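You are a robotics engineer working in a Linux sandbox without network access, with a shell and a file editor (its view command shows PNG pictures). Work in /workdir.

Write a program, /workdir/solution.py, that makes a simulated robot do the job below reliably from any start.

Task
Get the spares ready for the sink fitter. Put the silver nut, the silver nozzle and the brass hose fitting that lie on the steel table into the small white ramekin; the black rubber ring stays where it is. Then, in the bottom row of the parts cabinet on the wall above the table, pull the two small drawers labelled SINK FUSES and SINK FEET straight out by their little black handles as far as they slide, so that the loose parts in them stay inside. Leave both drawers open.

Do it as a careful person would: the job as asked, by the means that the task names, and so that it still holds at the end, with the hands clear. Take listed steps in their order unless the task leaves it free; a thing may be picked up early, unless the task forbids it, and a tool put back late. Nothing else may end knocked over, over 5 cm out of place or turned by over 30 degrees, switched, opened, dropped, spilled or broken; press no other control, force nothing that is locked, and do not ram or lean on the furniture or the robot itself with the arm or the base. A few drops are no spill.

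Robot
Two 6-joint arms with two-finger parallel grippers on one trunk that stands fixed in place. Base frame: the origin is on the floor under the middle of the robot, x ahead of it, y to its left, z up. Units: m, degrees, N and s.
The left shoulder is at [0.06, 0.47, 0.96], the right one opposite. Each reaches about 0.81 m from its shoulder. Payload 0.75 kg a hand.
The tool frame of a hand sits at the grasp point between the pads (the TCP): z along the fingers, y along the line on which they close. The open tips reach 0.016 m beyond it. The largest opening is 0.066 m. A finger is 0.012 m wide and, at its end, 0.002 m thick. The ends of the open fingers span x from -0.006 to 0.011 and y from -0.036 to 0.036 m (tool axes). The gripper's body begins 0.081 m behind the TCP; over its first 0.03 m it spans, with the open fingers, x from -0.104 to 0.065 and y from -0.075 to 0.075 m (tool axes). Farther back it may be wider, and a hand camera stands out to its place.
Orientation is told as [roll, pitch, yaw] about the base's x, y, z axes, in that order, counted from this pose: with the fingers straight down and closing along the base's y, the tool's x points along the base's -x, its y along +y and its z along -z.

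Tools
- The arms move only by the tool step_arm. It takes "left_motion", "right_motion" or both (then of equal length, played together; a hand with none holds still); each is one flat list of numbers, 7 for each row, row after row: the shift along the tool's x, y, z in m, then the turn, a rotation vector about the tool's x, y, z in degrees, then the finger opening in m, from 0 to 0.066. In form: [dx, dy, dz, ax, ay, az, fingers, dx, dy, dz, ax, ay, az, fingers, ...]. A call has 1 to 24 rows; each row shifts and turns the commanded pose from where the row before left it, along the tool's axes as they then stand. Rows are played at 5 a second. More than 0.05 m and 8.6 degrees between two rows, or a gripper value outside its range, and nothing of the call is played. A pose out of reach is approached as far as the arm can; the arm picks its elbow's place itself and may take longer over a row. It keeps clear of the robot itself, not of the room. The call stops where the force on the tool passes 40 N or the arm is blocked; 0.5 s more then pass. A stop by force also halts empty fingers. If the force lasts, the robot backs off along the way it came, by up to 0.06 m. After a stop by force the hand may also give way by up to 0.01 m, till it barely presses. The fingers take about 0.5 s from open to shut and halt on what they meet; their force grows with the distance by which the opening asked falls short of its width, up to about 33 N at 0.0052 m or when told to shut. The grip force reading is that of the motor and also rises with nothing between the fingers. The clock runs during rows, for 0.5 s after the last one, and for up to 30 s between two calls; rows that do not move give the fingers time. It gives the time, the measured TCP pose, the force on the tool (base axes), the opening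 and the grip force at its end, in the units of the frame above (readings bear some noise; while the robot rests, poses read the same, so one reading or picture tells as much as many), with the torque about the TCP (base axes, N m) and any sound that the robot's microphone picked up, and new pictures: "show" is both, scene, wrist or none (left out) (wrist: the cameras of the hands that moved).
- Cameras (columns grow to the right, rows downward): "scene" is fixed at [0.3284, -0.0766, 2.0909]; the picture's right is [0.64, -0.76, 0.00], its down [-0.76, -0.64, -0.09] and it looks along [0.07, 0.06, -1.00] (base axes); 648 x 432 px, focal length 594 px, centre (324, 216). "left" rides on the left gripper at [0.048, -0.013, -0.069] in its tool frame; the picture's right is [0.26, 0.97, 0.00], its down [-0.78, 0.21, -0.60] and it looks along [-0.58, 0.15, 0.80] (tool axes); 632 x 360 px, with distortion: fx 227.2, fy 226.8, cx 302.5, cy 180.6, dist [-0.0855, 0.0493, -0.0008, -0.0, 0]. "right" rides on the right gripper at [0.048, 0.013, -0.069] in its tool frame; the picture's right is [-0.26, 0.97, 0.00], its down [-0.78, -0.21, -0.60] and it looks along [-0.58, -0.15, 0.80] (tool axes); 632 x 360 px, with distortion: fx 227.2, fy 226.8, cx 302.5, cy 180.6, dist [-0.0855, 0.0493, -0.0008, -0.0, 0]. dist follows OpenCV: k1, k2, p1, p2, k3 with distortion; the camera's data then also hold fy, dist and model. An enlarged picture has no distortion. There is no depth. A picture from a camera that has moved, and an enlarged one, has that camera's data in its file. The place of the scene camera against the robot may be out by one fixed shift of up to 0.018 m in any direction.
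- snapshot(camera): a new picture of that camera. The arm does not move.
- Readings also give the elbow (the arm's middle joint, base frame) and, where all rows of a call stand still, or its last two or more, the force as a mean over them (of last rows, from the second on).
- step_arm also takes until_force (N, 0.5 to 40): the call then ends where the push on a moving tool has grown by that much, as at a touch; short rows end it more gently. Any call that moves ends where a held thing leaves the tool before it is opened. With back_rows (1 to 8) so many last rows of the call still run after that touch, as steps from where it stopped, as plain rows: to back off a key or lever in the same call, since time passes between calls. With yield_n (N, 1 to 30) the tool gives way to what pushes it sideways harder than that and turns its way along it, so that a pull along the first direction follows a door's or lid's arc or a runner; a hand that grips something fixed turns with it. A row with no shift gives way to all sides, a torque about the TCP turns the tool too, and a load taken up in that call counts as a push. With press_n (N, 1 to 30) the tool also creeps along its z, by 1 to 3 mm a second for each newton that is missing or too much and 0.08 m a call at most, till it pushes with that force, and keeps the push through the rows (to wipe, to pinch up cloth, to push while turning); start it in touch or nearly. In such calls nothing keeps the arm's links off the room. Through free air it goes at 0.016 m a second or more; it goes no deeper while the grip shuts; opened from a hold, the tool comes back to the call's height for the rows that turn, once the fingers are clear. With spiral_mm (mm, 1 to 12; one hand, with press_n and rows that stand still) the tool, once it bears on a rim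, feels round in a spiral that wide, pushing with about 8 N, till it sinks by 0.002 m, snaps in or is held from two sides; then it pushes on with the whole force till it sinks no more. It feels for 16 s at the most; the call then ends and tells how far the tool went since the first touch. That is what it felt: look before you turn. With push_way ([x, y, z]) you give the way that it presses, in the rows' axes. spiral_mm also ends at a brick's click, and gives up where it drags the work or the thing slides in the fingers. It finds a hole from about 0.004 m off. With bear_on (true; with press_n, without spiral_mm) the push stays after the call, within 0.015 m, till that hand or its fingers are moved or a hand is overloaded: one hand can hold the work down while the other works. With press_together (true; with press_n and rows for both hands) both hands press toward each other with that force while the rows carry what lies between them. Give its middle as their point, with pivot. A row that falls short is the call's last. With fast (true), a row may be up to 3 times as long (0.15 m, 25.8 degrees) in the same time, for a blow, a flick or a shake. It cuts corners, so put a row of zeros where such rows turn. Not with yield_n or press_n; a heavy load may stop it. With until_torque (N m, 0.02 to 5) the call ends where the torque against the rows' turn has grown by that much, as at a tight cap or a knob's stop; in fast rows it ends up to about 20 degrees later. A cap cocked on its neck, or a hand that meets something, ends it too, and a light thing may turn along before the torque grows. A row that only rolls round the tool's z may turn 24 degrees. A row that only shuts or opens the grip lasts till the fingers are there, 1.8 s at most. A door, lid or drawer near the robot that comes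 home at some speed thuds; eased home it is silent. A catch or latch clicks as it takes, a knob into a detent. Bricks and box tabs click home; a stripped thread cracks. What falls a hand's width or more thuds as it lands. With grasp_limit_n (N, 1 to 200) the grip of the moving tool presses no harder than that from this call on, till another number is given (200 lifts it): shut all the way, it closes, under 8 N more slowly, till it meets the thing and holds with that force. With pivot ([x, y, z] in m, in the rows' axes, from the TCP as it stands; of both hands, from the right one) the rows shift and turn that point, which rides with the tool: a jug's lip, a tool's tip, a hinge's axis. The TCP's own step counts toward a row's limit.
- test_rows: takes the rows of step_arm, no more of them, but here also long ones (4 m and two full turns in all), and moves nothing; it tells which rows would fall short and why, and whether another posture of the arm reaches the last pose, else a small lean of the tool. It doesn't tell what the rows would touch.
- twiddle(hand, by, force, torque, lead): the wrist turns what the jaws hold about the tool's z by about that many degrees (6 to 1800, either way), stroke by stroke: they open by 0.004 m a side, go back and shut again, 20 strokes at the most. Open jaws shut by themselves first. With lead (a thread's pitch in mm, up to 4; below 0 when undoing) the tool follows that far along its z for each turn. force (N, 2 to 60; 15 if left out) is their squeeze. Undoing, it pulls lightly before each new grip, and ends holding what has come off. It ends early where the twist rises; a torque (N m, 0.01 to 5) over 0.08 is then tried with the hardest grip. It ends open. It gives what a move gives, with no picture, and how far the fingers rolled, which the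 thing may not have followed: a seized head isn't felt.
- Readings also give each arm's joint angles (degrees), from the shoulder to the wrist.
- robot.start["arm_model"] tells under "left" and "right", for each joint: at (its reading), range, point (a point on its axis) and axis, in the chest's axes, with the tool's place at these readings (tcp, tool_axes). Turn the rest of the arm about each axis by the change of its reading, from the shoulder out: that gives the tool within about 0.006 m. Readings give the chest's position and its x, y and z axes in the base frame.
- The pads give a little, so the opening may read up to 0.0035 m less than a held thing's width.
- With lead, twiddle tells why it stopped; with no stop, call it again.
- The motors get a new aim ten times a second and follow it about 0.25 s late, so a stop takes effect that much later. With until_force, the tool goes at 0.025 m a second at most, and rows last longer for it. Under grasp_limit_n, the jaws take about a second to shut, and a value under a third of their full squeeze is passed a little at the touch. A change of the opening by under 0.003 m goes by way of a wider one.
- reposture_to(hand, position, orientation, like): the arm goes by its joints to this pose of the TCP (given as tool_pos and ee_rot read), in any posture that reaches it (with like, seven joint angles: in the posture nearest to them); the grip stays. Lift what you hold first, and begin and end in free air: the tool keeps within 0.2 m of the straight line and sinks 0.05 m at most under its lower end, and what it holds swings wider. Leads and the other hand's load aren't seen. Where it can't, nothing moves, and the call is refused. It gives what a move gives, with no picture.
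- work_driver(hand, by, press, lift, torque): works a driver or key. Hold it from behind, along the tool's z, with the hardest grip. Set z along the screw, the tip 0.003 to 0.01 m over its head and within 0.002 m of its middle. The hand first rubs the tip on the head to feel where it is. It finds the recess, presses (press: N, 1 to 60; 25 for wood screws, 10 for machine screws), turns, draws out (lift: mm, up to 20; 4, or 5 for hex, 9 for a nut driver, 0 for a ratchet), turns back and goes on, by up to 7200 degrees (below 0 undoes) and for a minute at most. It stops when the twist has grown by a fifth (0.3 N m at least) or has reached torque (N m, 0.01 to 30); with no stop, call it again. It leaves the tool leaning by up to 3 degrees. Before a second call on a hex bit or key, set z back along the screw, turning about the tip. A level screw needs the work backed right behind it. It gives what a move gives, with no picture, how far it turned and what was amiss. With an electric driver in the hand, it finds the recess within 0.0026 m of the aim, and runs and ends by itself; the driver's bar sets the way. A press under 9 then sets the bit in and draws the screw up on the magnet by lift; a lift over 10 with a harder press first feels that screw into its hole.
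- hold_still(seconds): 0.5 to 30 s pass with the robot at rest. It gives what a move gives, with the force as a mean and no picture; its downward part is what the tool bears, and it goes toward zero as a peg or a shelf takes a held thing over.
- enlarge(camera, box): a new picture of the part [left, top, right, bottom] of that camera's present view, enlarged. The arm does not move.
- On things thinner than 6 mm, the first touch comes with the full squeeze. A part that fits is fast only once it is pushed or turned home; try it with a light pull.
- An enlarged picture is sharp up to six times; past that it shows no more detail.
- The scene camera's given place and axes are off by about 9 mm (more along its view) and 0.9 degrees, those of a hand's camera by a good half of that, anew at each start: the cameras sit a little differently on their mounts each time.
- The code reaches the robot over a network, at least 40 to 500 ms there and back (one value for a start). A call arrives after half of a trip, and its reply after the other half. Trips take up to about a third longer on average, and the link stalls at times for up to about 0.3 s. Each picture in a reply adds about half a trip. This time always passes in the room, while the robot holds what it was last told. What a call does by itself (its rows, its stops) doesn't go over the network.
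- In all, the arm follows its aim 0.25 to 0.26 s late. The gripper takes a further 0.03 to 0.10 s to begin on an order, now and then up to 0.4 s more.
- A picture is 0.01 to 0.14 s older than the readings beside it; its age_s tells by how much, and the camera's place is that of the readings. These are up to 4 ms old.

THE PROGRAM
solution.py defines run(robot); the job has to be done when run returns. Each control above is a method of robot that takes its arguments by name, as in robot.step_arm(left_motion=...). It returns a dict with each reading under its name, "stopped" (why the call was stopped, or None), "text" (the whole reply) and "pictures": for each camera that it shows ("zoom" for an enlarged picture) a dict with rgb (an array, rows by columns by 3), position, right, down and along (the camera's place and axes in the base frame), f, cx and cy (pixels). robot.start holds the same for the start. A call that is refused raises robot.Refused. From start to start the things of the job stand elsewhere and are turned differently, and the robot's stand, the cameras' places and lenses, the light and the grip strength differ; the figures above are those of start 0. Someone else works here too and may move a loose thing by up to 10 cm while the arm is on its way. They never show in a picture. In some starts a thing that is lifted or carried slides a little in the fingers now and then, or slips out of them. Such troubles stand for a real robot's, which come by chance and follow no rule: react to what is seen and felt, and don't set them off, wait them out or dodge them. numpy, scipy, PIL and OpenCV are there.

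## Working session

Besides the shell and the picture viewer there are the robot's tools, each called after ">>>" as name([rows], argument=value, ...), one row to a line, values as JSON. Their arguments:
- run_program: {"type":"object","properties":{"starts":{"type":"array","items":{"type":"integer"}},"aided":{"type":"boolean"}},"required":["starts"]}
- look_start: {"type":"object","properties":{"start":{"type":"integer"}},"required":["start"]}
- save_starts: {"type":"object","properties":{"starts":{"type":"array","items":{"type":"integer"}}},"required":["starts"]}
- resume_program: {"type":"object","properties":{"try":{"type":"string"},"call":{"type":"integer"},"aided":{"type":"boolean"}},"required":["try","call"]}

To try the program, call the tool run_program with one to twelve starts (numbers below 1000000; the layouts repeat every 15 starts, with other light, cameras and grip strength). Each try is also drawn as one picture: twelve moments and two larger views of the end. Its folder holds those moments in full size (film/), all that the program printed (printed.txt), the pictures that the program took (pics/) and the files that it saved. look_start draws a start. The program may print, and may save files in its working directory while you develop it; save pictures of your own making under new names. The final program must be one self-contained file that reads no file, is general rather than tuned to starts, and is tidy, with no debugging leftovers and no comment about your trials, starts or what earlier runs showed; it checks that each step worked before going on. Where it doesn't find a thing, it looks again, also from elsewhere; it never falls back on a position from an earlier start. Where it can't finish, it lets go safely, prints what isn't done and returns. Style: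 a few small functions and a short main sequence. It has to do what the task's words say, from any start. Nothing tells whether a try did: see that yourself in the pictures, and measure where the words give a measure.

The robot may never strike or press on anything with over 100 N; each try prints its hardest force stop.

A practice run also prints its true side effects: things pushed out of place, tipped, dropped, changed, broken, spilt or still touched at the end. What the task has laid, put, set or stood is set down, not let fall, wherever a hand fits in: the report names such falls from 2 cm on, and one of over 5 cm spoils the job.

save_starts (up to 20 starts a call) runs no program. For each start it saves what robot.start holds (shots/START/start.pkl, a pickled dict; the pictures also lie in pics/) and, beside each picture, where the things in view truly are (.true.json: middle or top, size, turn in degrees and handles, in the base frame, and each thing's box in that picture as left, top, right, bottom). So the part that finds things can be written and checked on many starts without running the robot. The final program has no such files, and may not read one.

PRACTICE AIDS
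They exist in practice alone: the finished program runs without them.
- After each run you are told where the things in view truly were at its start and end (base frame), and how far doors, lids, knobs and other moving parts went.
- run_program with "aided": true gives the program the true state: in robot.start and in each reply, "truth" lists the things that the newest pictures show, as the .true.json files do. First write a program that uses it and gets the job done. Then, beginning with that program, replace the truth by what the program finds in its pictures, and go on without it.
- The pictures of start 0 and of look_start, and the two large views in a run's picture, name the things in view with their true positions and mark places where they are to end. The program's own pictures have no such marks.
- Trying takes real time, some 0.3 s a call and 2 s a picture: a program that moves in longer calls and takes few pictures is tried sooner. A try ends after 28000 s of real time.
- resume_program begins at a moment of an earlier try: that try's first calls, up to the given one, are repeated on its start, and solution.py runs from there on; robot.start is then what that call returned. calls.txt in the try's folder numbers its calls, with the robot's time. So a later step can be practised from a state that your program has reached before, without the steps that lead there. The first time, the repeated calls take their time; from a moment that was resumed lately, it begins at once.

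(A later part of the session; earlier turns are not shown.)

>>> run_program(starts=[635,636,637,638,639,641,642,643])

```text
start 635: the program ran to its end; ended at 401 s after 216 calls; force stops 0; side effects: none; picture: runs/032_start635/film.png
truly, at the start (base frame, m): wash arm nut middle [0.344, -0.102, 0.888], turned 46.0 degrees; ramekin middle [0.635, 0.023, 0.901], turned 132.0 degrees; rinse nozzle middle [0.556, -0.059, 0.892], turned 87.0 degrees; hose tail middle [0.443, -0.073, 0.899], turned 161.0 degrees; sink fuses drawer middle [0.618, -0.148, 1.223], slid to -0.0 (shut 0.0, open 0.13); sink feet drawer middle [0.544, -0.222, 1.223], slid to -0.0 (shut 0.0, open 0.13); can crusher ram middle [0.349, -0.448, 1.201], slid to 0.0 (shut 0.0, open 0.112); measuring jug middle [0.408, 0.691, 0.945], turned 45.0 degrees; sponge middle [0.53, 0.629, 0.896]; glass feet drawer middle [0.544, -0.222, 1.308], slid to 0.0 (shut 0.0, open 0.13)
truly, at the end (base frame, m): wash arm nut middle [0.642, 0.02, 0.894], turned 85.0 degrees; ramekin middle [0.636, 0.022, 0.901], turned 133.0 degrees; rinse nozzle middle [0.625, 0.039, 0.898], turned 78.0 degrees; hose tail middle [0.617, 0.005, 0.909], turned 128.0 degrees; sink fuses drawer middle [0.526, -0.056, 1.223], slid to 0.13 (shut 0.0, open 0.13); sink feet drawer middle [0.452, -0.13, 1.223], slid to 0.13 (shut 0.0, open 0.13); can crusher ram middle [0.349, -0.448, 1.201], slid to 0.0 (shut 0.0, open 0.112); levelling foot middle [0.437, -0.102, 1.23], turned 59.0 degrees
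truly, parts that move: sink fuses drawer slides from 0 (shut) to 130 (open) mm: -0 at the start, -0 to 130 on the way, 130 at the end; sink feet drawer slides from 0 (shut) to 130 (open) mm: -0 at the start, -0 to 130 on the way, 130 at the end; can crusher ram slides from 0 (shut) to 112 (open) mm: 0 at the start, 0 to 0 on the way, 0 at the end; glass feet drawer slides from 0 (shut) to 130 (open) mm: 0 at the start, 0 to 0 on the way, 0 at the end; sink seals drawer slides from 0 (shut) to 130 (open) mm: 0 at the start, 0 to 0 on the way, 0 at the end; sink tails drawer slides from 0 (shut) to 130 (open) mm: 0 at the start, 0 to 0 on the way, 0 at the end; glass seals drawer slides from 0 (shut) to 130 (open) mm: 0 at the start, 0 to 0 on the way, 0 at the end; glass tails drawer slides from 0 (shut) to 130 (open) mm: 0 at the start, 0 to 0 on the way, 0 at the end
All done.

start 636: the program ran to its end; ended at 523 s after 264 calls; force stops 0; side effects: none; picture: runs/032_start636/film.png
truly, at the start (base frame, m): wash arm nut middle [0.426, -0.12, 0.888], turned -110.0 degrees; ramekin middle [0.636, 0.015, 0.901], turned -51.0 degrees; rinse nozzle middle [0.519, 0.001, 0.892], turned -94.0 degrees; hose tail middle [0.495, -0.048, 0.899], turned 81.0 degrees; sink fuses drawer middle [0.689, -0.219, 1.223], slid to -0.0 (shut 0.0, open 0.13); sink feet drawer middle [0.615, -0.293, 1.223], slid to -0.0 (shut 0.0, open 0.13); can crusher ram middle [0.419, -0.518, 1.201], slid to 0.0 (shut 0.0, open 0.112); measuring jug middle [0.479, 0.62, 0.945], turned 45.0 degrees; glass feet drawer middle [0.615, -0.293, 1.308], slid to 0.0 (shut 0.0, open 0.13); sponge middle [0.601, 0.559, 0.896]; levelling foot middle [0.601, -0.263, 1.4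], turned 106.0 degrees; pot feet drawer middle [0.615, -0.293, 1.393], slid to -0.0 (shut 0.0, open 0.13)
truly, at the end (base frame, m): wash arm nut middle [0.665, -0.053, 0.894], turned -105.0 degrees; ramekin middle [0.656, -0.039, 0.901], turned -57.0 degrees; rinse nozzle middle [0.661, -0.027, 0.898], turned -110.0 degrees; hose tail middle [0.64, -0.036, 0.905], turned 72.0 degrees; sink fuses drawer middle [0.597, -0.127, 1.223], slid to 0.13 (shut 0.0, open 0.13); sink feet drawer middle [0.523, -0.201, 1.223], slid to 0.13 (shut 0.0, open 0.13); levelling foot middle [0.508, -0.172, 1.23], turned 59.0 degrees; can crusher ram middle [0.419, -0.518, 1.201], slid to 0.0 (shut 0.0, open 0.112)
truly, parts that move: sink fuses drawer slides from 0 (shut) to 130 (open) mm: -0 at the start, -0 to 130 on the way, 130 at the end; sink feet drawer slides from 0 (shut) to 130 (open) mm: -0 at the start, -0 to 130 on the way, 130 at the end; can crusher ram slides from 0 (shut) to 112 (open) mm: 0 at the start, 0 to 0 on the way, 0 at the end; glass feet drawer slides from 0 (shut) to 130 (open) mm: 0 at the start, 0 to 0 on the way, 0 at the end; pot feet drawer slides from 0 (shut) to 130 (open) mm: -0 at the start, -0 to -0 on the way, -0 at the end; sink seals drawer slides from 0 (shut) to 130 (open) mm: 0 at the start, 0 to 0 on the way, 0 at the end; sink tails drawer slides from 0 (shut) to 130 (open) mm: 0 at the start, 0 to 0 on the way, 0 at the end; sink nuts drawer slides from 0 (shut) to 130 (open) mm: -0 at the start, -0 to -0 on the way, -0 at the end
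the left arm can't reach into the ramekin
All done.

start 637: the program ran to its end; ended at 500 s after 237 calls; force stops 0; side effects: none; picture: runs/032_start637/film.png
truly, at the start (base frame, m): wash arm nut middle [0.532, 0.076, 0.888], turned 160.0 degrees; ramekin middle [0.669, 0.139, 0.901], turned -44.0 degrees; rinse nozzle middle [0.465, -0.03, 0.892], turned -114.0 degrees; hose tail middle [0.646, -0.046, 0.899], turned 56.0 degrees; sink fuses drawer middle [0.618, -0.148, 1.223], slid to -0.0 (shut 0.0, open 0.13); sink feet drawer middle [0.544, -0.222, 1.223], slid to -0.0 (shut 0.0, open 0.13); measuring jug middle [0.408, 0.691, 0.945], turned 45.0 degrees; sponge middle [0.53, 0.629, 0.896]; can crusher ram middle [0.349, -0.448, 1.201], slid to 0.0 (shut 0.0, open 0.112)
truly, at the end (base frame, m): wash arm nut middle [0.68, 0.134, 0.894], turned 172.0 degrees; ramekin middle [0.668, 0.14, 0.901], turned -44.0 degrees; rinse nozzle middle [0.653, 0.154, 0.898], turned -85.0 degrees; hose tail middle [0.649, 0.127, 0.908], turned 75.0 degrees; sink fuses drawer middle [0.526, -0.056, 1.223], slid to 0.13 (shut 0.0, open 0.13); sink feet drawer middle [0.452, -0.13, 1.223], slid to 0.13 (shut 0.0, open 0.13); can crusher ram middle [0.349, -0.448, 1.201], slid to 0.0 (shut 0.0, open 0.112); levelling foot middle [0.437, -0.102, 1.23], turned 59.0 degrees; cartridge fuse middle [0.511, -0.028, 1.227], turned -170.0 degrees
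truly, parts that move: sink fuses drawer slides from 0 (shut) to 130 (open) mm: -0 at the start, -0 to 130 on the way, 130 at the end; sink feet drawer slides from 0 (shut) to 130 (open) mm: -0 at the start, -0 to 130 on the way, 130 at the end; can crusher ram slides from 0 (shut) to 112 (open) mm: 0 at the start, 0 to 0 on the way, 0 at the end; sink nuts drawer slides from 0 (shut) to 130 (open) mm: -0 at the start, -0 to -0 on the way, -0 at the end; sink seals drawer slides from 0 (shut) to 130 (open) mm: 0 at the start, 0 to 0 on the way, 0 at the end; sink nozzles drawer slides from 0 (shut) to 130 (open) mm: 0 at the start, 0 to 0 on the way, 0 at the end; sink tails drawer slides from 0 (shut) to 130 (open) mm: 0 at the start, 0 to 0 on the way, 0 at the end; glass nuts drawer slides from 0 (shut) to 130 (open) mm: -0 at the start, -0 to -0 on the way, -0 at the end
All done.

start 638: the program ran to its end; ended at 496 s after 219 calls; force stops 0; side effects: none; picture: runs/032_start638/film.png
truly, at the start (base frame, m): wash arm nut middle [0.545, -0.151, 0.888], turned 67.0 degrees; ramekin middle [0.578, -0.052, 0.901], turned 175.0 degrees; rinse nozzle middle [0.49, 0.049, 0.892], turned 18.0 degrees; hose tail middle [0.444, -0.061, 0.899], turned -34.0 degrees; sink fuses drawer middle [0.618, -0.148, 1.223], slid to -0.0 (shut 0.0, open 0.13); sink feet drawer middle [0.544, -0.222, 1.223], slid to -0.0 (shut 0.0, open 0.13); measuring jug middle [0.408, 0.691, 0.945], turned 45.0 degrees; sponge middle [0.53, 0.629, 0.896]
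truly, at the end (base frame, m): wash arm nut middle [0.591, -0.052, 0.894], turned 81.0 degrees; ramekin middle [0.577, -0.059, 0.901], turned 177.0 degrees; rinse nozzle middle [0.563, -0.075, 0.898], turned -1.0 degrees; hose tail middle [0.558, -0.048, 0.908], turned -39.0 degrees; sink fuses drawer middle [0.526, -0.056, 1.223], slid to 0.13 (shut 0.0, open 0.13); sink feet drawer middle [0.452, -0.13, 1.223], slid to 0.13 (shut 0.0, open 0.13); levelling foot middle [0.437, -0.102, 1.23], turned 59.0 degrees; cartridge fuse middle [0.511, -0.028, 1.227], turned -170.0 degrees
truly, parts that move: sink fuses drawer slides from 0 (shut) to 130 (open) mm: -0 at the start, -0 to 130 on the way, 130 at the end; sink feet drawer slides from 0 (shut) to 130 (open) mm: -0 at the start, -0 to 130 on the way, 130 at the end; sink tails drawer slides from 0 (shut) to 130 (open) mm: 0 at the start, 0 to 0 on the way, 0 at the end; glass fuses drawer slides from 0 (shut) to 130 (open) mm: -0 at the start, -0 to -0 on the way, -0 at the end; sink seals drawer slides from 0 (shut) to 130 (open) mm: 0 at the start, 0 to 0 on the way, 0 at the end; glass feet drawer slides from 0 (shut) to 130 (open) mm: 0 at the start, 0 to 0 on the way, 0 at the end; glass tails drawer slides from 0 (shut) to 130 (open) mm: 0 at the start, 0 to 0 on the way, 0 at the end; glass seals drawer slides from 0 (shut) to 130 (open) mm: 0 at the start, 0 to 0 on the way, 0 at the end
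All done.

start 639: the program ran to its end; ended at 527 s after 255 calls; force stops 0; side effects: none; picture: runs/032_start639/film.png
truly, at the start (base frame, m): wash arm nut middle [0.508, -0.057, 0.888], turned 20.0 degrees; ramekin middle [0.643, 0.072, 0.901], turned -101.0 degrees; rinse nozzle middle [0.579, -0.039, 0.892], turned -123.0 degrees; hose tail middle [0.615, -0.088, 0.899], turned 115.0 degrees; sink fuses drawer middle [0.689, -0.219, 1.223], slid to -0.0 (shut 0.0, open 0.13); sink feet drawer middle [0.615, -0.293, 1.223], slid to -0.0 (shut 0.0, open 0.13); can crusher ram middle [0.419, -0.518, 1.201], slid to 0.0 (shut 0.0, open 0.112); measuring jug middle [0.479, 0.62, 0.945], turned 45.0 degrees; can crusher lever middle [0.412, -0.511, 1.469], turned to 0.0 degrees (shut 0.0, open 100.0); glass feet drawer middle [0.615, -0.293, 1.308], slid to 0.0 (shut 0.0, open 0.13); sponge middle [0.601, 0.559, 0.896]; pot feet drawer middle [0.615, -0.293, 1.393], slid to -0.0 (shut 0.0, open 0.13)
truly, at the end (base frame, m): wash arm nut middle [0.657, 0.069, 0.894], turned 41.0 degrees; ramekin middle [0.643, 0.074, 0.901], turned -105.0 degrees; rinse nozzle middle [0.63, 0.09, 0.898], turned -126.0 degrees; hose tail middle [0.626, 0.065, 0.905], turned 134.0 degrees; sink fuses drawer middle [0.597, -0.127, 1.223], slid to 0.13 (shut 0.0, open 0.13); sink feet drawer middle [0.523, -0.201, 1.223], slid to 0.13 (shut 0.0, open 0.13); levelling foot middle [0.508, -0.172, 1.23], turned 59.0 degrees; can crusher ram middle [0.419, -0.518, 1.201], slid to 0.0 (shut 0.0, open 0.112)
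truly, parts that move: sink fuses drawer slides from 0 (shut) to 130 (open) mm: -0 at the start, -0 to 130 on the way, 130 at the end; sink feet drawer slides from 0 (shut) to 130 (open) mm: -0 at the start, -0 to 130 on the way, 130 at the end; can crusher ram slides from 0 (shut) to 112 (open) mm: 0 at the start, 0 to 0 on the way, 0 at the end; can crusher lever turns from 0 (shut) to 100 (open) degrees: 0 at the start, 0 to 0 on the way, 0 at the end; glass feet drawer slides from 0 (shut) to 130 (open) mm: 0 at the start, 0 to 0 on the way, 0 at the end; pot feet drawer slides from 0 (shut) to 130 (open) mm: -0 at the start, -0 to -0 on the way, -0 at the end; sink seals drawer slides from 0 (shut) to 130 (open) mm: 0 at the start, 0 to 0 on the way, 0 at the end; sink tails drawer slides from 0 (shut) to 130 (open) mm: 0 at the start, 0 to 0 on the way, 0 at the end
out of the right arm's reach
All done.

start 641: the program ran to its end; ended at 441 s after 188 calls; force stops 0; side effects: none; picture: runs/032_start641/film.png
truly, at the start (base frame, m): wash arm nut middle [0.445, -0.163, 0.888], turned 114.0 degrees; ramekin middle [0.66, -0.045, 0.901], turned -179.0 degrees; rinse nozzle middle [0.54, -0.021, 0.892], turned -13.0 degrees; hose tail middle [0.503, 0.038, 0.899], turned -9.0 degrees; sink fuses drawer middle [0.653, -0.183, 1.223], slid to -0.0 (shut 0.0, open 0.13); sink feet drawer middle [0.579, -0.257, 1.223], slid to -0.0 (shut 0.0, open 0.13); can crusher ram middle [0.384, -0.483, 1.201], slid to 0.0 (shut 0.0, open 0.112); glass feet drawer middle [0.579, -0.257, 1.308], slid to 0.0 (shut 0.0, open 0.13); measuring jug middle [0.443, 0.655, 0.945], turned 45.0 degrees; glass fuses drawer middle [0.653, -0.183,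 1.308], slid to -0.0 (shut 0.0, open 0.13); pot feet drawer middle [0.579, -0.257, 1.393], slid to -0.0 (shut 0.0, open 0.13); sponge middle [0.566, 0.594, 0.896]; sink tails drawer middle [0.728, -0.109, 1.223], slid to 0.0 (shut 0.0, open 0.13); pot fuses drawer middle [0.653, -0.183, 1.393], slid to -0.0 (shut 0.0, open 0.13); glass tails drawer middle [0.728, -0.109, 1.308], slid to 0.0 (shut 0.0, open 0.13)
truly, at the end (base frame, m): wash arm nut middle [0.671, -0.047, 0.894], turned 138.0 degrees; ramekin middle [0.662, -0.05, 0.901], turned -174.0 degrees; rinse nozzle middle [0.648, -0.061, 0.898], turned -17.0 degrees; hose tail middle [0.642, -0.035, 0.908], turned -28.0 degrees; sink fuses drawer middle [0.562, -0.091, 1.223], slid to 0.13 (shut 0.0, open 0.13); sink feet drawer middle [0.487, -0.166, 1.223], slid to 0.13 (shut 0.0, open 0.13); levelling foot middle [0.473, -0.137, 1.23], turned 59.0 degrees; can crusher ram middle [0.384, -0.483, 1.201], slid to 0.0 (shut 0.0, open 0.112)
truly, parts that move: sink fuses drawer slides from 0 (shut) to 130 (open) mm: -0 at the start, -0 to 130 on the way, 130 at the end; sink feet drawer slides from 0 (shut) to 130 (open) mm: -0 at the start, -0 to 130 on the way, 130 at the end; can crusher ram slides from 0 (shut) to 112 (open) mm: 0 at the start, 0 to 0 on the way, 0 at the end; glass feet drawer slides from 0 (shut) to 130 (open) mm: 0 at the start, 0 to 0 on the way, 0 at the end; glass fuses drawer slides from 0 (shut) to 130 (open) mm: -0 at the start, -0 to -0 on the way, -0 at the end; pot feet drawer slides from 0 (shut) to 130 (open) mm: -0 at the start, -0 to -0 on the way, -0 at the end; sink tails drawer slides from 0 (shut) to 130 (open) mm: 0 at the start, 0 to 0 on the way, 0 at the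 end; pot fuses drawer slides from 0 (shut) to 130 (open) mm: -0 at the start, -0 to -0 on the way, -0 at the end
All done.

start 642: the program ran to its end; ended at 431 s after 214 calls; force stops 0; side effects: none; picture: runs/032_start642/film.png
truly, at the start (base frame, m): wash arm nut middle [0.461, -0.218, 0.888], turned 13.0 degrees; ramekin middle [0.485, 0.047, 0.901], turned -18.0 degrees; rinse nozzle middle [0.45, -0.1, 0.892], turned -170.0 degrees; hose tail middle [0.629, -0.122, 0.899], turned -136.0 degrees; sink fuses drawer middle [0.618, -0.148, 1.223], slid to -0.0 (shut 0.0, open 0.13); sink feet drawer middle [0.544, -0.222, 1.223], slid to -0.0 (shut 0.0, open 0.13); measuring jug middle [0.408, 0.691, 0.945], turned 45.0 degrees; sponge middle [0.53, 0.629, 0.896]; can crusher ram middle [0.349, -0.448, 1.201], slid to 0.0 (shut 0.0, open 0.112)
truly, at the end (base frame, m): wash arm nut middle [0.489, 0.06, 0.894], turned 47.0 degrees; ramekin middle [0.483, 0.044, 0.901], turned -17.0 degrees; rinse nozzle middle [0.498, 0.03, 0.898], turned -159.0 degrees; hose tail middle [0.466, 0.034, 0.905], turned -114.0 degrees; sink fuses drawer middle [0.526, -0.056, 1.223], slid to 0.13 (shut 0.0, open 0.13); sink feet drawer middle [0.452, -0.13, 1.223], slid to 0.13 (shut 0.0, open 0.13); can crusher ram middle [0.349, -0.448, 1.201], slid to 0.0 (shut 0.0, open 0.112); levelling foot middle [0.437, -0.102, 1.23], turned 59.0 degrees; cartridge fuse middle [0.511, -0.028, 1.227], turned -170.0 degrees
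truly, parts that move: sink fuses drawer slides from 0 (shut) to 130 (open) mm: -0 at the start, -0 to 130 on the way, 130 at the end; sink feet drawer slides from 0 (shut) to 130 (open) mm: -0 at the start, -0 to 130 on the way, 130 at the end; can crusher ram slides from 0 (shut) to 112 (open) mm: 0 at the start, 0 to 0 on the way, 0 at the end; sink tails drawer slides from 0 (shut) to 130 (open) mm: 0 at the start, 0 to 0 on the way, 0 at the end; glass fuses drawer slides from 0 (shut) to 130 (open) mm: -0 at the start, -0 to -0 on the way, -0 at the end; sink seals drawer slides from 0 (shut) to 130 (open) mm: 0 at the start, 0 to 0 on the way, 0 at the end; glass feet drawer slides from 0 (shut) to 130 (open) mm: 0 at the start, 0 to 0 on the way, 0 at the end; glass tails drawer slides from 0 (shut) to 130 (open) mm: 0 at the start, 0 to 0 on the way, 0 at the end
All done.

start 643: the program ran to its end; ended at 405 s after 203 calls; force stops 0; side effects: none; picture: runs/032_start643/film.png
truly, at the start (base frame, m): wash arm nut middle [0.377, -0.142, 0.888], turned 21.0 degrees; ramekin middle [0.67, -0.047, 0.901], turned -65.0 degrees; rinse nozzle middle [0.521, -0.002, 0.892], turned 30.0 degrees; hose tail middle [0.598, -0.153, 0.899], turned -169.0 degrees; sink fuses drawer middle [0.653, -0.183, 1.223], slid to -0.0 (shut 0.0, open 0.13); sink feet drawer middle [0.579, -0.257, 1.223], slid to -0.0 (shut 0.0, open 0.13); can crusher ram middle [0.384, -0.483, 1.201], slid to 0.0 (shut 0.0, open 0.112); glass feet drawer middle [0.579, -0.257, 1.308], slid to 0.0 (shut 0.0, open 0.13); measuring jug middle [0.443, 0.655, 0.945], turned 45.0 degrees; glass fuses drawer middle [0.653, -0.183, 1.308], slid to -0.0 (shut 0.0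, open 0.13); pot feet drawer middle [0.579, -0.257, 1.393], slid to -0.0 (shut 0.0, open 0.13); sponge middle [0.566, 0.594, 0.896]; sink tails drawer middle [0.728, -0.109, 1.223], slid to 0.0 (shut 0.0, open 0.13); pot fuses drawer middle [0.653, -0.183, 1.393], slid to -0.0 (shut 0.0, open 0.13); glass tails drawer middle [0.728, -0.109, 1.308], slid to 0.0 (shut 0.0, open 0.13)
truly, at the end (base frame, m): wash arm nut middle [0.682, -0.039, 0.894], turned 31.0 degrees; ramekin middle [0.67, -0.047, 0.901], turned -65.0 degrees; rinse nozzle middle [0.667, -0.066, 0.898], turned 18.0 degrees; hose tail middle [0.653, -0.04, 0.905], turned -165.0 degrees; sink fuses drawer middle [0.562, -0.091, 1.223], slid to 0.13 (shut 0.0, open 0.13); sink feet drawer middle [0.487, -0.166, 1.223], slid to 0.13 (shut 0.0, open 0.13); levelling foot middle [0.473, -0.137, 1.23], turned 59.0 degrees; can crusher ram middle [0.384, -0.483, 1.201], slid to 0.0 (shut 0.0, open 0.112)
truly, parts that move: sink fuses drawer slides from 0 (shut) to 130 (open) mm: -0 at the start, -0 to 130 on the way, 130 at the end; sink feet drawer slides from 0 (shut) to 130 (open) mm: -0 at the start, -0 to 130 on the way, 130 at the end; can crusher ram slides from 0 (shut) to 112 (open) mm: 0 at the start, 0 to 0 on the way, 0 at the end; glass feet drawer slides from 0 (shut) to 130 (open) mm: 0 at the start, 0 to 0 on the way, 0 at the end; glass fuses drawer slides from 0 (shut) to 130 (open) mm: -0 at the start, -0 to -0 on the way, -0 at the end; pot feet drawer slides from 0 (shut) to 130 (open) mm: -0 at the start, -0 to -0 on the way, -0 at the end; sink tails drawer slides from 0 (shut) to 130 (open) mm: 0 at the start, 0 to 0 on the way, 0 at the end; pot fuses drawer slides from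 0 (shut) to 130 (open) mm: -0 at the start, -0 to -0 on the way, -0 at the end
All done.
```

View /workdir/runs/032_start636/film.png

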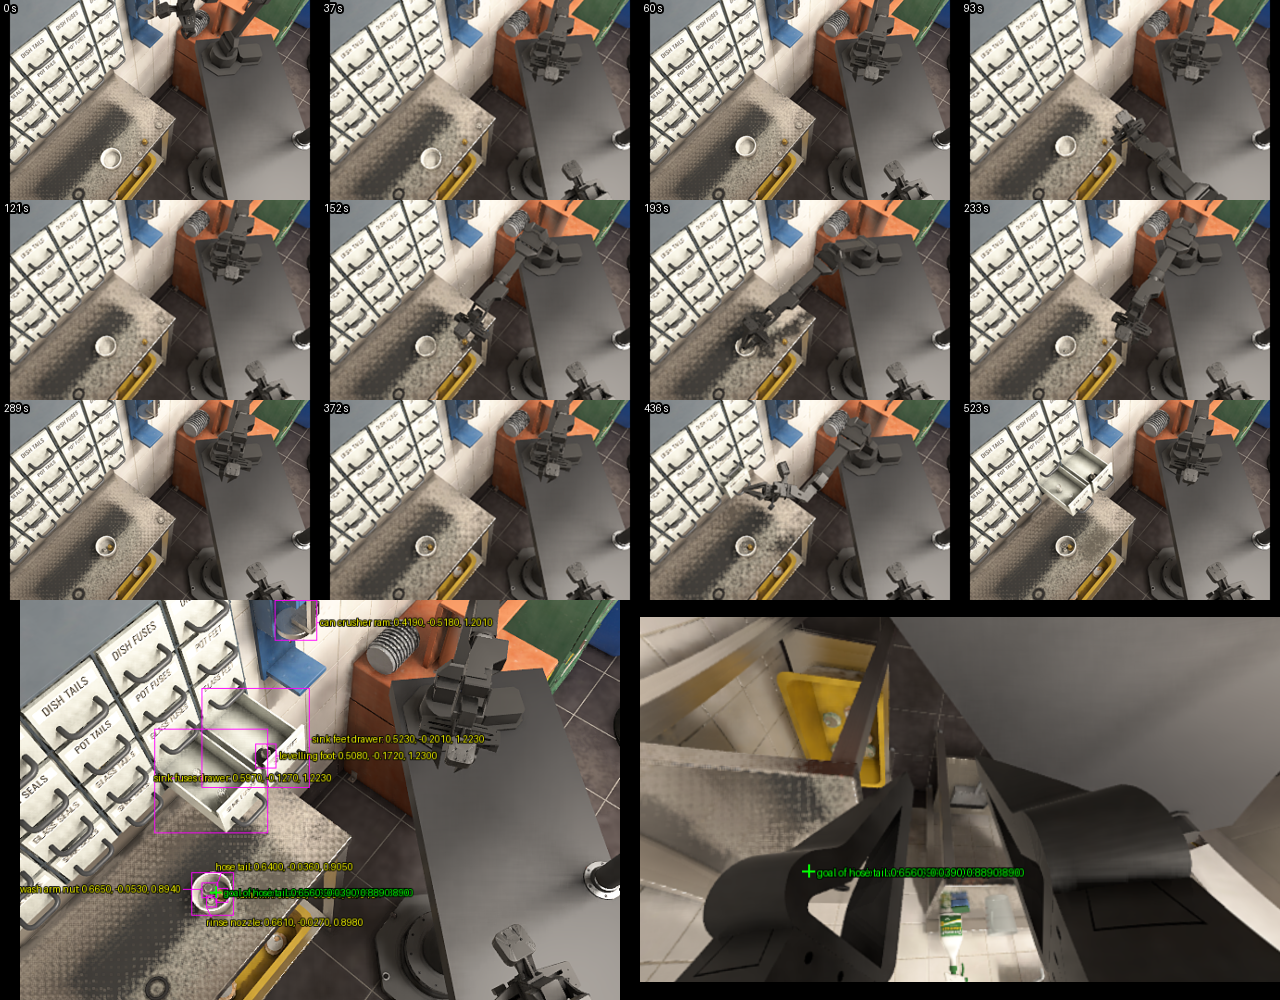

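>>> run_program(starts=[640,644,645,646,647,648,649,654])

```text
start 640: the program ran to its end; ended at 481 s after 217 calls; force stops 0; side effects: none; picture: runs/033_start640/film.png
truly, at the start (base frame, m): wash arm nut middle [0.437, 0.016, 0.888], turned 58.0 degrees; ramekin middle [0.554, 0.112, 0.901], turned -137.0 degrees; rinse nozzle middle [0.54, -0.003, 0.892], turned -13.0 degrees; hose tail middle [0.472, -0.059, 0.899], turned -166.0 degrees; sink fuses drawer middle [0.618, -0.148, 1.223], slid to -0.0 (shut 0.0, open 0.13); sink feet drawer middle [0.544, -0.222, 1.223], slid to -0.0 (shut 0.0, open 0.13); measuring jug middle [0.408, 0.691, 0.945], turned 45.0 degrees; sponge middle [0.53, 0.629, 0.896]; can crusher ram middle [0.349, -0.448, 1.201], slid to 0.0 (shut 0.0, open 0.112)
truly, at the end (base frame, m): wash arm nut middle [0.565, 0.108, 0.894], turned 71.0 degrees; ramekin middle [0.551, 0.114, 0.901], turned -139.0 degrees; rinse nozzle middle [0.54, 0.126, 0.898], turned -15.0 degrees; hose tail middle [0.535, 0.102, 0.905], turned -159.0 degrees; sink fuses drawer middle [0.526, -0.056, 1.223], slid to 0.13 (shut 0.0, open 0.13); sink feet drawer middle [0.452, -0.13, 1.223], slid to 0.13 (shut 0.0, open 0.13); can crusher ram middle [0.349, -0.448, 1.201], slid to 0.0 (shut 0.0, open 0.112); levelling foot middle [0.437, -0.101, 1.23], turned 59.0 degrees; cartridge fuse middle [0.511, -0.028, 1.227], turned -170.0 degrees
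truly, parts that move: sink fuses drawer slides from 0 (shut) to 130 (open) mm: -0 at the start, -0 to 130 on the way, 130 at the end; sink feet drawer slides from 0 (shut) to 130 (open) mm: -0 at the start, -0 to 130 on the way, 130 at the end; can crusher ram slides from 0 (shut) to 112 (open) mm: 0 at the start, 0 to 0 on the way, 0 at the end; sink tails drawer slides from 0 (shut) to 130 (open) mm: 0 at the start, 0 to 0 on the way, 0 at the end; sink seals drawer slides from 0 (shut) to 130 (open) mm: 0 at the start, 0 to 0 on the way, 0 at the end; glass fuses drawer slides from 0 (shut) to 130 (open) mm: -0 at the start, -0 to -0 on the way, -0 at the end; glass tails drawer slides from 0 (shut) to 130 (open) mm: 0 at the start, 0 to 0 on the way, 0 at the end; glass feet drawer slides from 0 (shut) to 130 (open) mm: 0 at the start, 0 to 0 on the way, 0 at the end
All done.

start 644: the program ran to its end; ended at 415 s after 204 calls; force stops 0; side effects: none; picture: runs/033_start644/film.png
truly, at the start (base frame, m): wash arm nut middle [0.421, -0.151, 0.888], turned -136.0 degrees; ramekin middle [0.564, 0.015, 0.901], turned 48.0 degrees; rinse nozzle middle [0.494, -0.127, 0.892], turned 121.0 degrees; hose tail middle [0.348, -0.095, 0.899], turned 177.0 degrees; sink fuses drawer middle [0.618, -0.148, 1.223], slid to -0.0 (shut 0.0, open 0.13); sink feet drawer middle [0.544, -0.222, 1.223], slid to -0.0 (shut 0.0, open 0.13); measuring jug middle [0.408, 0.691, 0.945], turned 45.0 degrees; sponge middle [0.53, 0.629, 0.896]; can crusher ram middle [0.349, -0.448, 1.201], slid to 0.0 (shut 0.0, open 0.112)
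truly, at the end (base frame, m): wash arm nut middle [0.569, 0.028, 0.894], turned -133.0 degrees; ramekin middle [0.557, 0.015, 0.901], turned 47.0 degrees; rinse nozzle middle [0.564, -0.001, 0.898], turned 126.0 degrees; hose tail middle [0.537, 0.015, 0.905], turned 169.0 degrees; sink fuses drawer middle [0.526, -0.056, 1.223], slid to 0.13 (shut 0.0, open 0.13); sink feet drawer middle [0.452, -0.13, 1.223], slid to 0.13 (shut 0.0, open 0.13); can crusher ram middle [0.349, -0.448, 1.201], slid to 0.0 (shut 0.0, open 0.112); levelling foot middle [0.437, -0.102, 1.23], turned 59.0 degrees; cartridge fuse middle [0.511, -0.028, 1.227], turned -170.0 degrees
truly, parts that move: sink fuses drawer slides from 0 (shut) to 130 (open) mm: -0 at the start, -0 to 130 on the way, 130 at the end; sink feet drawer slides from 0 (shut) to 130 (open) mm: -0 at the start, -0 to 130 on the way, 130 at the end; can crusher ram slides from 0 (shut) to 112 (open) mm: 0 at the start, 0 to 0 on the way, 0 at the end; sink tails drawer slides from 0 (shut) to 130 (open) mm: 0 at the start, 0 to 0 on the way, 0 at the end; sink seals drawer slides from 0 (shut) to 130 (open) mm: 0 at the start, 0 to 0 on the way, 0 at the end; glass fuses drawer slides from 0 (shut) to 130 (open) mm: -0 at the start, -0 to -0 on the way, -0 at the end; glass tails drawer slides from 0 (shut) to 130 (open) mm: 0 at the start, 0 to 0 on the way, 0 at the end; glass feet drawer slides from 0 (shut) to 130 (open) mm: 0 at the start, 0 to 0 on the way, 0 at the end
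All done.

start 645: the program ran to its end; ended at 375 s after 183 calls; force stops 0; side effects: none; picture: runs/033_start645/film.png
truly, at the start (base frame, m): wash arm nut middle [0.391, -0.103, 0.888], turned 12.0 degrees; ramekin middle [0.607, 0.069, 0.901], turned 56.0 degrees; rinse nozzle middle [0.543, 0.163, 0.892], turned 50.0 degrees; hose tail middle [0.52, -0.115, 0.899], turned 121.0 degrees; sink fuses drawer middle [0.618, -0.148, 1.223], slid to -0.0 (shut 0.0, open 0.13); sink feet drawer middle [0.544, -0.222, 1.223], slid to -0.0 (shut 0.0, open 0.13); measuring jug middle [0.408, 0.691, 0.945], turned 45.0 degrees; sponge middle [0.53, 0.629, 0.896]; can crusher ram middle [0.349, -0.448, 1.201], slid to 0.0 (shut 0.0, open 0.112)
truly, at the end (base frame, m): wash arm nut middle [0.622, 0.061, 0.894], turned 47.0 degrees; ramekin middle [0.609, 0.069, 0.901], turned 57.0 degrees; rinse nozzle middle [0.613, 0.085, 0.898], turned 35.0 degrees; hose tail middle [0.594, 0.069, 0.905], turned 121.0 degrees; sink fuses drawer middle [0.526, -0.056, 1.223], slid to 0.13 (shut 0.0, open 0.13); sink feet drawer middle [0.452, -0.13, 1.223], slid to 0.13 (shut 0.0, open 0.13); can crusher ram middle [0.349, -0.448, 1.201], slid to 0.0 (shut 0.0, open 0.112); levelling foot middle [0.437, -0.102, 1.23], turned 59.0 degrees; cartridge fuse middle [0.511, -0.028, 1.227], turned -170.0 degrees
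truly, parts that move: sink fuses drawer slides from 0 (shut) to 130 (open) mm: -0 at the start, -0 to 130 on the way, 130 at the end; sink feet drawer slides from 0 (shut) to 130 (open) mm: -0 at the start, -0 to 130 on the way, 130 at the end; can crusher ram slides from 0 (shut) to 112 (open) mm: 0 at the start, 0 to 0 on the way, 0 at the end; sink seals drawer slides from 0 (shut) to 130 (open) mm: 0 at the start, 0 to 0 on the way, 0 at the end; sink tails drawer slides from 0 (shut) to 130 (open) mm: 0 at the start, 0 to 0 on the way, 0 at the end; glass seals drawer slides from 0 (shut) to 130 (open) mm: 0 at the start, 0 to 0 on the way, 0 at the end; sink nozzles drawer slides from 0 (shut) to 130 (open) mm: 0 at the start, 0 to 0 on the way, 0 at the end; glass tails drawer slides from 0 (shut) to 130 (open) mm: 0 at the start, 0 to 0 on the way, 0 at the end
All done.

start 646: the program ran to its end; ended at 456 s after 243 calls; force stops 0; side effects: none; picture: runs/033_start646/film.png
truly, at the start (base frame, m): wash arm nut middle [0.386, -0.024, 0.888], turned 113.0 degrees; ramekin middle [0.524, 0.064, 0.901], turned 97.0 degrees; rinse nozzle middle [0.46, -0.185, 0.892], turned -100.0 degrees; hose tail middle [0.544, -0.122, 0.899], turned 106.0 degrees; sink fuses drawer middle [0.618, -0.148, 1.223], slid to -0.0 (shut 0.0, open 0.13); sink feet drawer middle [0.544, -0.222, 1.223], slid to -0.0 (shut 0.0, open 0.13); measuring jug middle [0.408, 0.691, 0.945], turned 45.0 degrees; sponge middle [0.53, 0.629, 0.896]; can crusher ram middle [0.349, -0.448, 1.201], slid to 0.0 (shut 0.0, open 0.112)
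truly, at the end (base frame, m): wash arm nut middle [0.519, 0.05, 0.894], turned 141.0 degrees; ramekin middle [0.519, 0.064, 0.901], turned 94.0 degrees; rinse nozzle middle [0.53, 0.079, 0.898], turned -91.0 degrees; hose tail middle [0.504, 0.077, 0.905], turned 131.0 degrees; sink fuses drawer middle [0.526, -0.056, 1.223], slid to 0.13 (shut 0.0, open 0.13); sink feet drawer middle [0.452, -0.13, 1.223], slid to 0.13 (shut 0.0, open 0.13); can crusher ram middle [0.349, -0.448, 1.201], slid to 0.0 (shut 0.0, open 0.112); levelling foot middle [0.437, -0.102, 1.23], turned 59.0 degrees; cartridge fuse middle [0.511, -0.028, 1.227], turned -170.0 degrees
truly, parts that move: sink fuses drawer slides from 0 (shut) to 130 (open) mm: -0 at the start, -0 to 130 on the way, 130 at the end; sink feet drawer slides from 0 (shut) to 130 (open) mm: -0 at the start, -0 to 130 on the way, 130 at the end; can crusher ram slides from 0 (shut) to 112 (open) mm: 0 at the start, 0 to 0 on the way, 0 at the end; sink tails drawer slides from 0 (shut) to 130 (open) mm: 0 at the start, 0 to 0 on the way, 0 at the end; sink seals drawer slides from 0 (shut) to 130 (open) mm: 0 at the start, 0 to 0 on the way, 0 at the end; glass fuses drawer slides from 0 (shut) to 130 (open) mm: -0 at the start, -0 to -0 on the way, -0 at the end; glass feet drawer slides from 0 (shut) to 130 (open) mm: 0 at the start, 0 to 0 on the way, 0 at the end; glass tails drawer slides from 0 (shut) to 130 (open) mm: 0 at the start, 0 to 0 on the way, 0 at the end
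the fingers missed the nut
All done.

start 647: the program ran to its end; ended at 521 s after 235 calls; force stops 0; side effects: none; picture: runs/033_start647/film.png
truly, at the start (base frame, m): wash arm nut middle [0.373, -0.091, 0.888], turned 32.0 degrees; ramekin middle [0.664, -0.107, 0.901], turned 38.0 degrees; rinse nozzle middle [0.421, -0.001, 0.892], turned 86.0 degrees; hose tail middle [0.501, -0.164, 0.899], turned 147.0 degrees; sink fuses drawer middle [0.618, -0.148, 1.223], slid to -0.0 (shut 0.0, open 0.13); sink feet drawer middle [0.544, -0.222, 1.223], slid to -0.0 (shut 0.0, open 0.13); measuring jug middle [0.408, 0.691, 0.945], turned 45.0 degrees; sponge middle [0.53, 0.629, 0.896]; can crusher ram middle [0.349, -0.448, 1.201], slid to 0.0 (shut 0.0, open 0.112)
truly, at the end (base frame, m): wash arm nut middle [0.679, -0.098, 0.894], turned 3.0 degrees; ramekin middle [0.664, -0.105, 0.901], turned 36.0 degrees; rinse nozzle middle [0.652, -0.092, 0.902], turned 63.0 degrees; hose tail middle [0.655, -0.122, 0.905], turned 131.0 degrees; sink fuses drawer middle [0.526, -0.056, 1.223], slid to 0.13 (shut 0.0, open 0.13); sink feet drawer middle [0.452, -0.13, 1.223], slid to 0.13 (shut 0.0, open 0.13); can crusher ram middle [0.349, -0.448, 1.201], slid to 0.0 (shut 0.0, open 0.112); levelling foot middle [0.437, -0.102, 1.23], turned 59.0 degrees; cartridge fuse middle [0.511, -0.028, 1.227], turned -170.0 degrees
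truly, parts that move: sink fuses drawer slides from 0 (shut) to 130 (open) mm: -0 at the start, -0 to 130 on the way, 130 at the end; sink feet drawer slides from 0 (shut) to 130 (open) mm: -0 at the start, -0 to 130 on the way, 130 at the end; can crusher ram slides from 0 (shut) to 112 (open) mm: 0 at the start, 0 to 0 on the way, 0 at the end; sink tails drawer slides from 0 (shut) to 130 (open) mm: 0 at the start, 0 to 0 on the way, 0 at the end; sink seals drawer slides from 0 (shut) to 130 (open) mm: 0 at the start, 0 to 0 on the way, 0 at the end; glass fuses drawer slides from 0 (shut) to 130 (open) mm: -0 at the start, -0 to -0 on the way, -0 at the end; glass tails drawer slides from 0 (shut) to 130 (open) mm: 0 at the start, 0 to 0 on the way, 0 at the end; sink nuts drawer slides from 0 (shut) to 130 (open) mm: -0 at the start, -0 to -0 on the way, -0 at the end
All done.

start 648: the program ran to its end; ended at 378 s after 220 calls; force stops 0; side effects: none; picture: runs/033_start648/film.png
truly, at the start (base frame, m): wash arm nut middle [0.467, 0.086, 0.888], turned 168.0 degrees; ramekin middle [0.573, 0.156, 0.901], turned 89.0 degrees; rinse nozzle middle [0.5, 0.039, 0.892], turned 34.0 degrees; hose tail middle [0.442, -0.062, 0.899], turned 152.0 degrees; sink fuses drawer middle [0.618, -0.148, 1.223], slid to -0.0 (shut 0.0, open 0.13); sink feet drawer middle [0.544, -0.222, 1.223], slid to -0.0 (shut 0.0, open 0.13); measuring jug middle [0.408, 0.691, 0.945], turned 45.0 degrees; sponge middle [0.53, 0.629, 0.896]; can crusher ram middle [0.349, -0.448, 1.201], slid to 0.0 (shut 0.0, open 0.112)
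truly, at the end (base frame, m): wash arm nut middle [0.581, 0.147, 0.894], turned 178.0 degrees; ramekin middle [0.569, 0.154, 0.901], turned 91.0 degrees; rinse nozzle middle [0.565, 0.172, 0.898], turned 16.0 degrees; hose tail middle [0.55, 0.151, 0.905], turned -155.0 degrees; sink fuses drawer middle [0.526, -0.056, 1.223], slid to 0.13 (shut 0.0, open 0.13); sink feet drawer middle [0.452, -0.13, 1.223], slid to 0.13 (shut 0.0, open 0.13); can crusher ram middle [0.349, -0.448, 1.201], slid to 0.0 (shut 0.0, open 0.112); levelling foot middle [0.437, -0.102, 1.23], turned 59.0 degrees; cartridge fuse middle [0.511, -0.028, 1.227], turned -170.0 degrees
truly, parts that move: sink fuses drawer slides from 0 (shut) to 130 (open) mm: -0 at the start, -0 to 130 on the way, 130 at the end; sink feet drawer slides from 0 (shut) to 130 (open) mm: -0 at the start, -0 to 130 on the way, 130 at the end; can crusher ram slides from 0 (shut) to 112 (open) mm: 0 at the start, 0 to 0 on the way, 0 at the end; sink tails drawer slides from 0 (shut) to 130 (open) mm: 0 at the start, 0 to 0 on the way, 0 at the end; sink seals drawer slides from 0 (shut) to 130 (open) mm: 0 at the start, 0 to 0 on the way, 0 at the end; sink nuts drawer slides from 0 (shut) to 130 (open) mm: -0 at the start, -0 to -0 on the way, -0 at the end; glass tails drawer slides from 0 (shut) to 130 (open) mm: 0 at the start, 0 to 0 on the way, 0 at the end; glass fuses drawer slides from 0 (shut) to 130 (open) mm: -0 at the start, -0 to -0 on the way, -0 at the end
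All done.

start 649: the program ran to its end; ended at 812 s after 368 calls; force stops 0; side effects: nut on the floor; picture: runs/033_start649/film.png
truly, at the start (base frame, m): wash arm nut middle [0.433, -0.065, 0.888], turned -118.0 degrees; ramekin middle [0.562, 0.056, 0.901], turned 39.0 degrees; rinse nozzle middle [0.527, -0.047, 0.892], turned -101.0 degrees; hose tail middle [0.658, -0.051, 0.899], turned -172.0 degrees; sink fuses drawer middle [0.653, -0.183, 1.223], slid to -0.0 (shut 0.0, open 0.13); sink feet drawer middle [0.579, -0.257, 1.223], slid to -0.0 (shut 0.0, open 0.13); glass feet drawer middle [0.579, -0.257, 1.308], slid to 0.0 (shut 0.0, open 0.13); measuring jug middle [0.443, 0.655, 0.945], turned 45.0 degrees; glass fuses drawer middle [0.653, -0.183, 1.308], slid to -0.0 (shut 0.0, open 0.13); pot feet drawer middle [0.579, -0.257, 1.393], slid to -0.0 (shut 0.0, open 0.13); sponge middle [0.566, 0.594, 0.896]; sink tails drawer middle [0.728, -0.109, 1.223], slid to 0.0 (shut 0.0, open 0.13); pot fuses drawer middle [0.653, -0.183, 1.393], slid to -0.0 (shut 0.0, open 0.13); glass tails drawer middle [0.728, -0.109, 1.308], slid to 0.0 (shut 0.0, open 0.13)
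truly, at the end (base frame, m): wash arm nut middle [0.767, 0.319, 0.012], turned -92.0 degrees; ramekin middle [0.582, -0.022, 0.901], turned 42.0 degrees; rinse nozzle middle [0.599, -0.008, 0.898], turned -100.0 degrees; hose tail middle [0.577, -0.038, 0.905], turned 162.0 degrees; sink fuses drawer middle [0.562, -0.091, 1.223], slid to 0.13 (shut 0.0, open 0.13); sink feet drawer middle [0.487, -0.166, 1.223], slid to 0.13 (shut 0.0, open 0.13); levelling foot middle [0.472, -0.137, 1.23], turned 59.0 degrees
truly, parts that move: sink fuses drawer slides from 0 (shut) to 130 (open) mm: -0 at the start, -0 to 130 on the way, 130 at the end; sink feet drawer slides from 0 (shut) to 130 (open) mm: -0 at the start, -0 to 130 on the way, 130 at the end; glass feet drawer slides from 0 (shut) to 130 (open) mm: 0 at the start, 0 to 0 on the way, 0 at the end; glass fuses drawer slides from 0 (shut) to 130 (open) mm: -0 at the start, -0 to -0 on the way, -0 at the end; pot feet drawer slides from 0 (shut) to 130 (open) mm: -0 at the start, -0 to -0 on the way, -0 at the end; sink tails drawer slides from 0 (shut) to 130 (open) mm: 0 at the start, 0 to 0 on the way, 0 at the end; pot fuses drawer slides from 0 (shut) to 130 (open) mm: -0 at the start, -0 to -0 on the way, -0 at the end; glass tails drawer slides from 0 (shut) to 130 (open) mm: 0 at the start, 0 to 0 on the way, 0 at the end
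the nut slipped out of the fingers
lost sight of the nut
lost sight of the nut
the nut is no longer where it was
Not done: the nut is not in the ramekin.

start 654: the program ran to its end; ended at 468 s after 245 calls; force stops 0; side effects: none; picture: runs/033_start654/film.png
truly, at the start (base frame, m): wash arm nut middle [0.508, -0.057, 0.888], turned 20.0 degrees; ramekin middle [0.643, 0.072, 0.901], turned -101.0 degrees; rinse nozzle middle [0.579, -0.039, 0.892], turned -123.0 degrees; hose tail middle [0.615, -0.088, 0.899], turned 115.0 degrees; sink fuses drawer middle [0.689, -0.219, 1.223], slid to -0.0 (shut 0.0, open 0.13); sink feet drawer middle [0.615, -0.293, 1.223], slid to -0.0 (shut 0.0, open 0.13); can crusher ram middle [0.419, -0.518, 1.201], slid to 0.0 (shut 0.0, open 0.112); measuring jug middle [0.479, 0.62, 0.945], turned 45.0 degrees; can crusher lever middle [0.412, -0.511, 1.469], turned to 0.0 degrees (shut 0.0, open 100.0); glass feet drawer middle [0.615, -0.293, 1.308], slid to 0.0 (shut 0.0, open 0.13); sponge middle [0.601, 0.559, 0.896]; pot feet drawer middle [0.615, -0.293, 1.393], slid to -0.0 (shut 0.0, open 0.13)
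truly, at the end (base frame, m): wash arm nut middle [0.658, 0.062, 0.894], turned 36.0 degrees; ramekin middle [0.645, 0.071, 0.901], turned -101.0 degrees; rinse nozzle middle [0.635, 0.088, 0.898], turned -107.0 degrees; hose tail middle [0.627, 0.065, 0.905], turned 132.0 degrees; sink fuses drawer middle [0.597, -0.127, 1.223], slid to 0.13 (shut 0.0, open 0.13); sink feet drawer middle [0.523, -0.201, 1.223], slid to 0.13 (shut 0.0, open 0.13); levelling foot middle [0.508, -0.172, 1.23], turned 59.0 degrees; can crusher ram middle [0.419, -0.518, 1.201], slid to 0.0 (shut 0.0, open 0.112)
truly, parts that move: sink fuses drawer slides from 0 (shut) to 130 (open) mm: -0 at the start, -0 to 130 on the way, 130 at the end; sink feet drawer slides from 0 (shut) to 130 (open) mm: -0 at the start, -0 to 130 on the way, 130 at the end; can crusher ram slides from 0 (shut) to 112 (open) mm: 0 at the start, 0 to 0 on the way, 0 at the end; can crusher lever turns from 0 (shut) to 100 (open) degrees: 0 at the start, 0 to 0 on the way, 0 at the end; glass feet drawer slides from 0 (shut) to 130 (open) mm: 0 at the start, 0 to 0 on the way, 0 at the end; pot feet drawer slides from 0 (shut) to 130 (open) mm: -0 at the start, -0 to -0 on the way, -0 at the end; sink seals drawer slides from 0 (shut) to 130 (open) mm: 0 at the start, 0 to 0 on the way, 0 at the end; sink nuts drawer slides from 0 (shut) to 130 (open) mm: -0 at the start, -0 to -0 on the way, -0 at the end
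All done.
```

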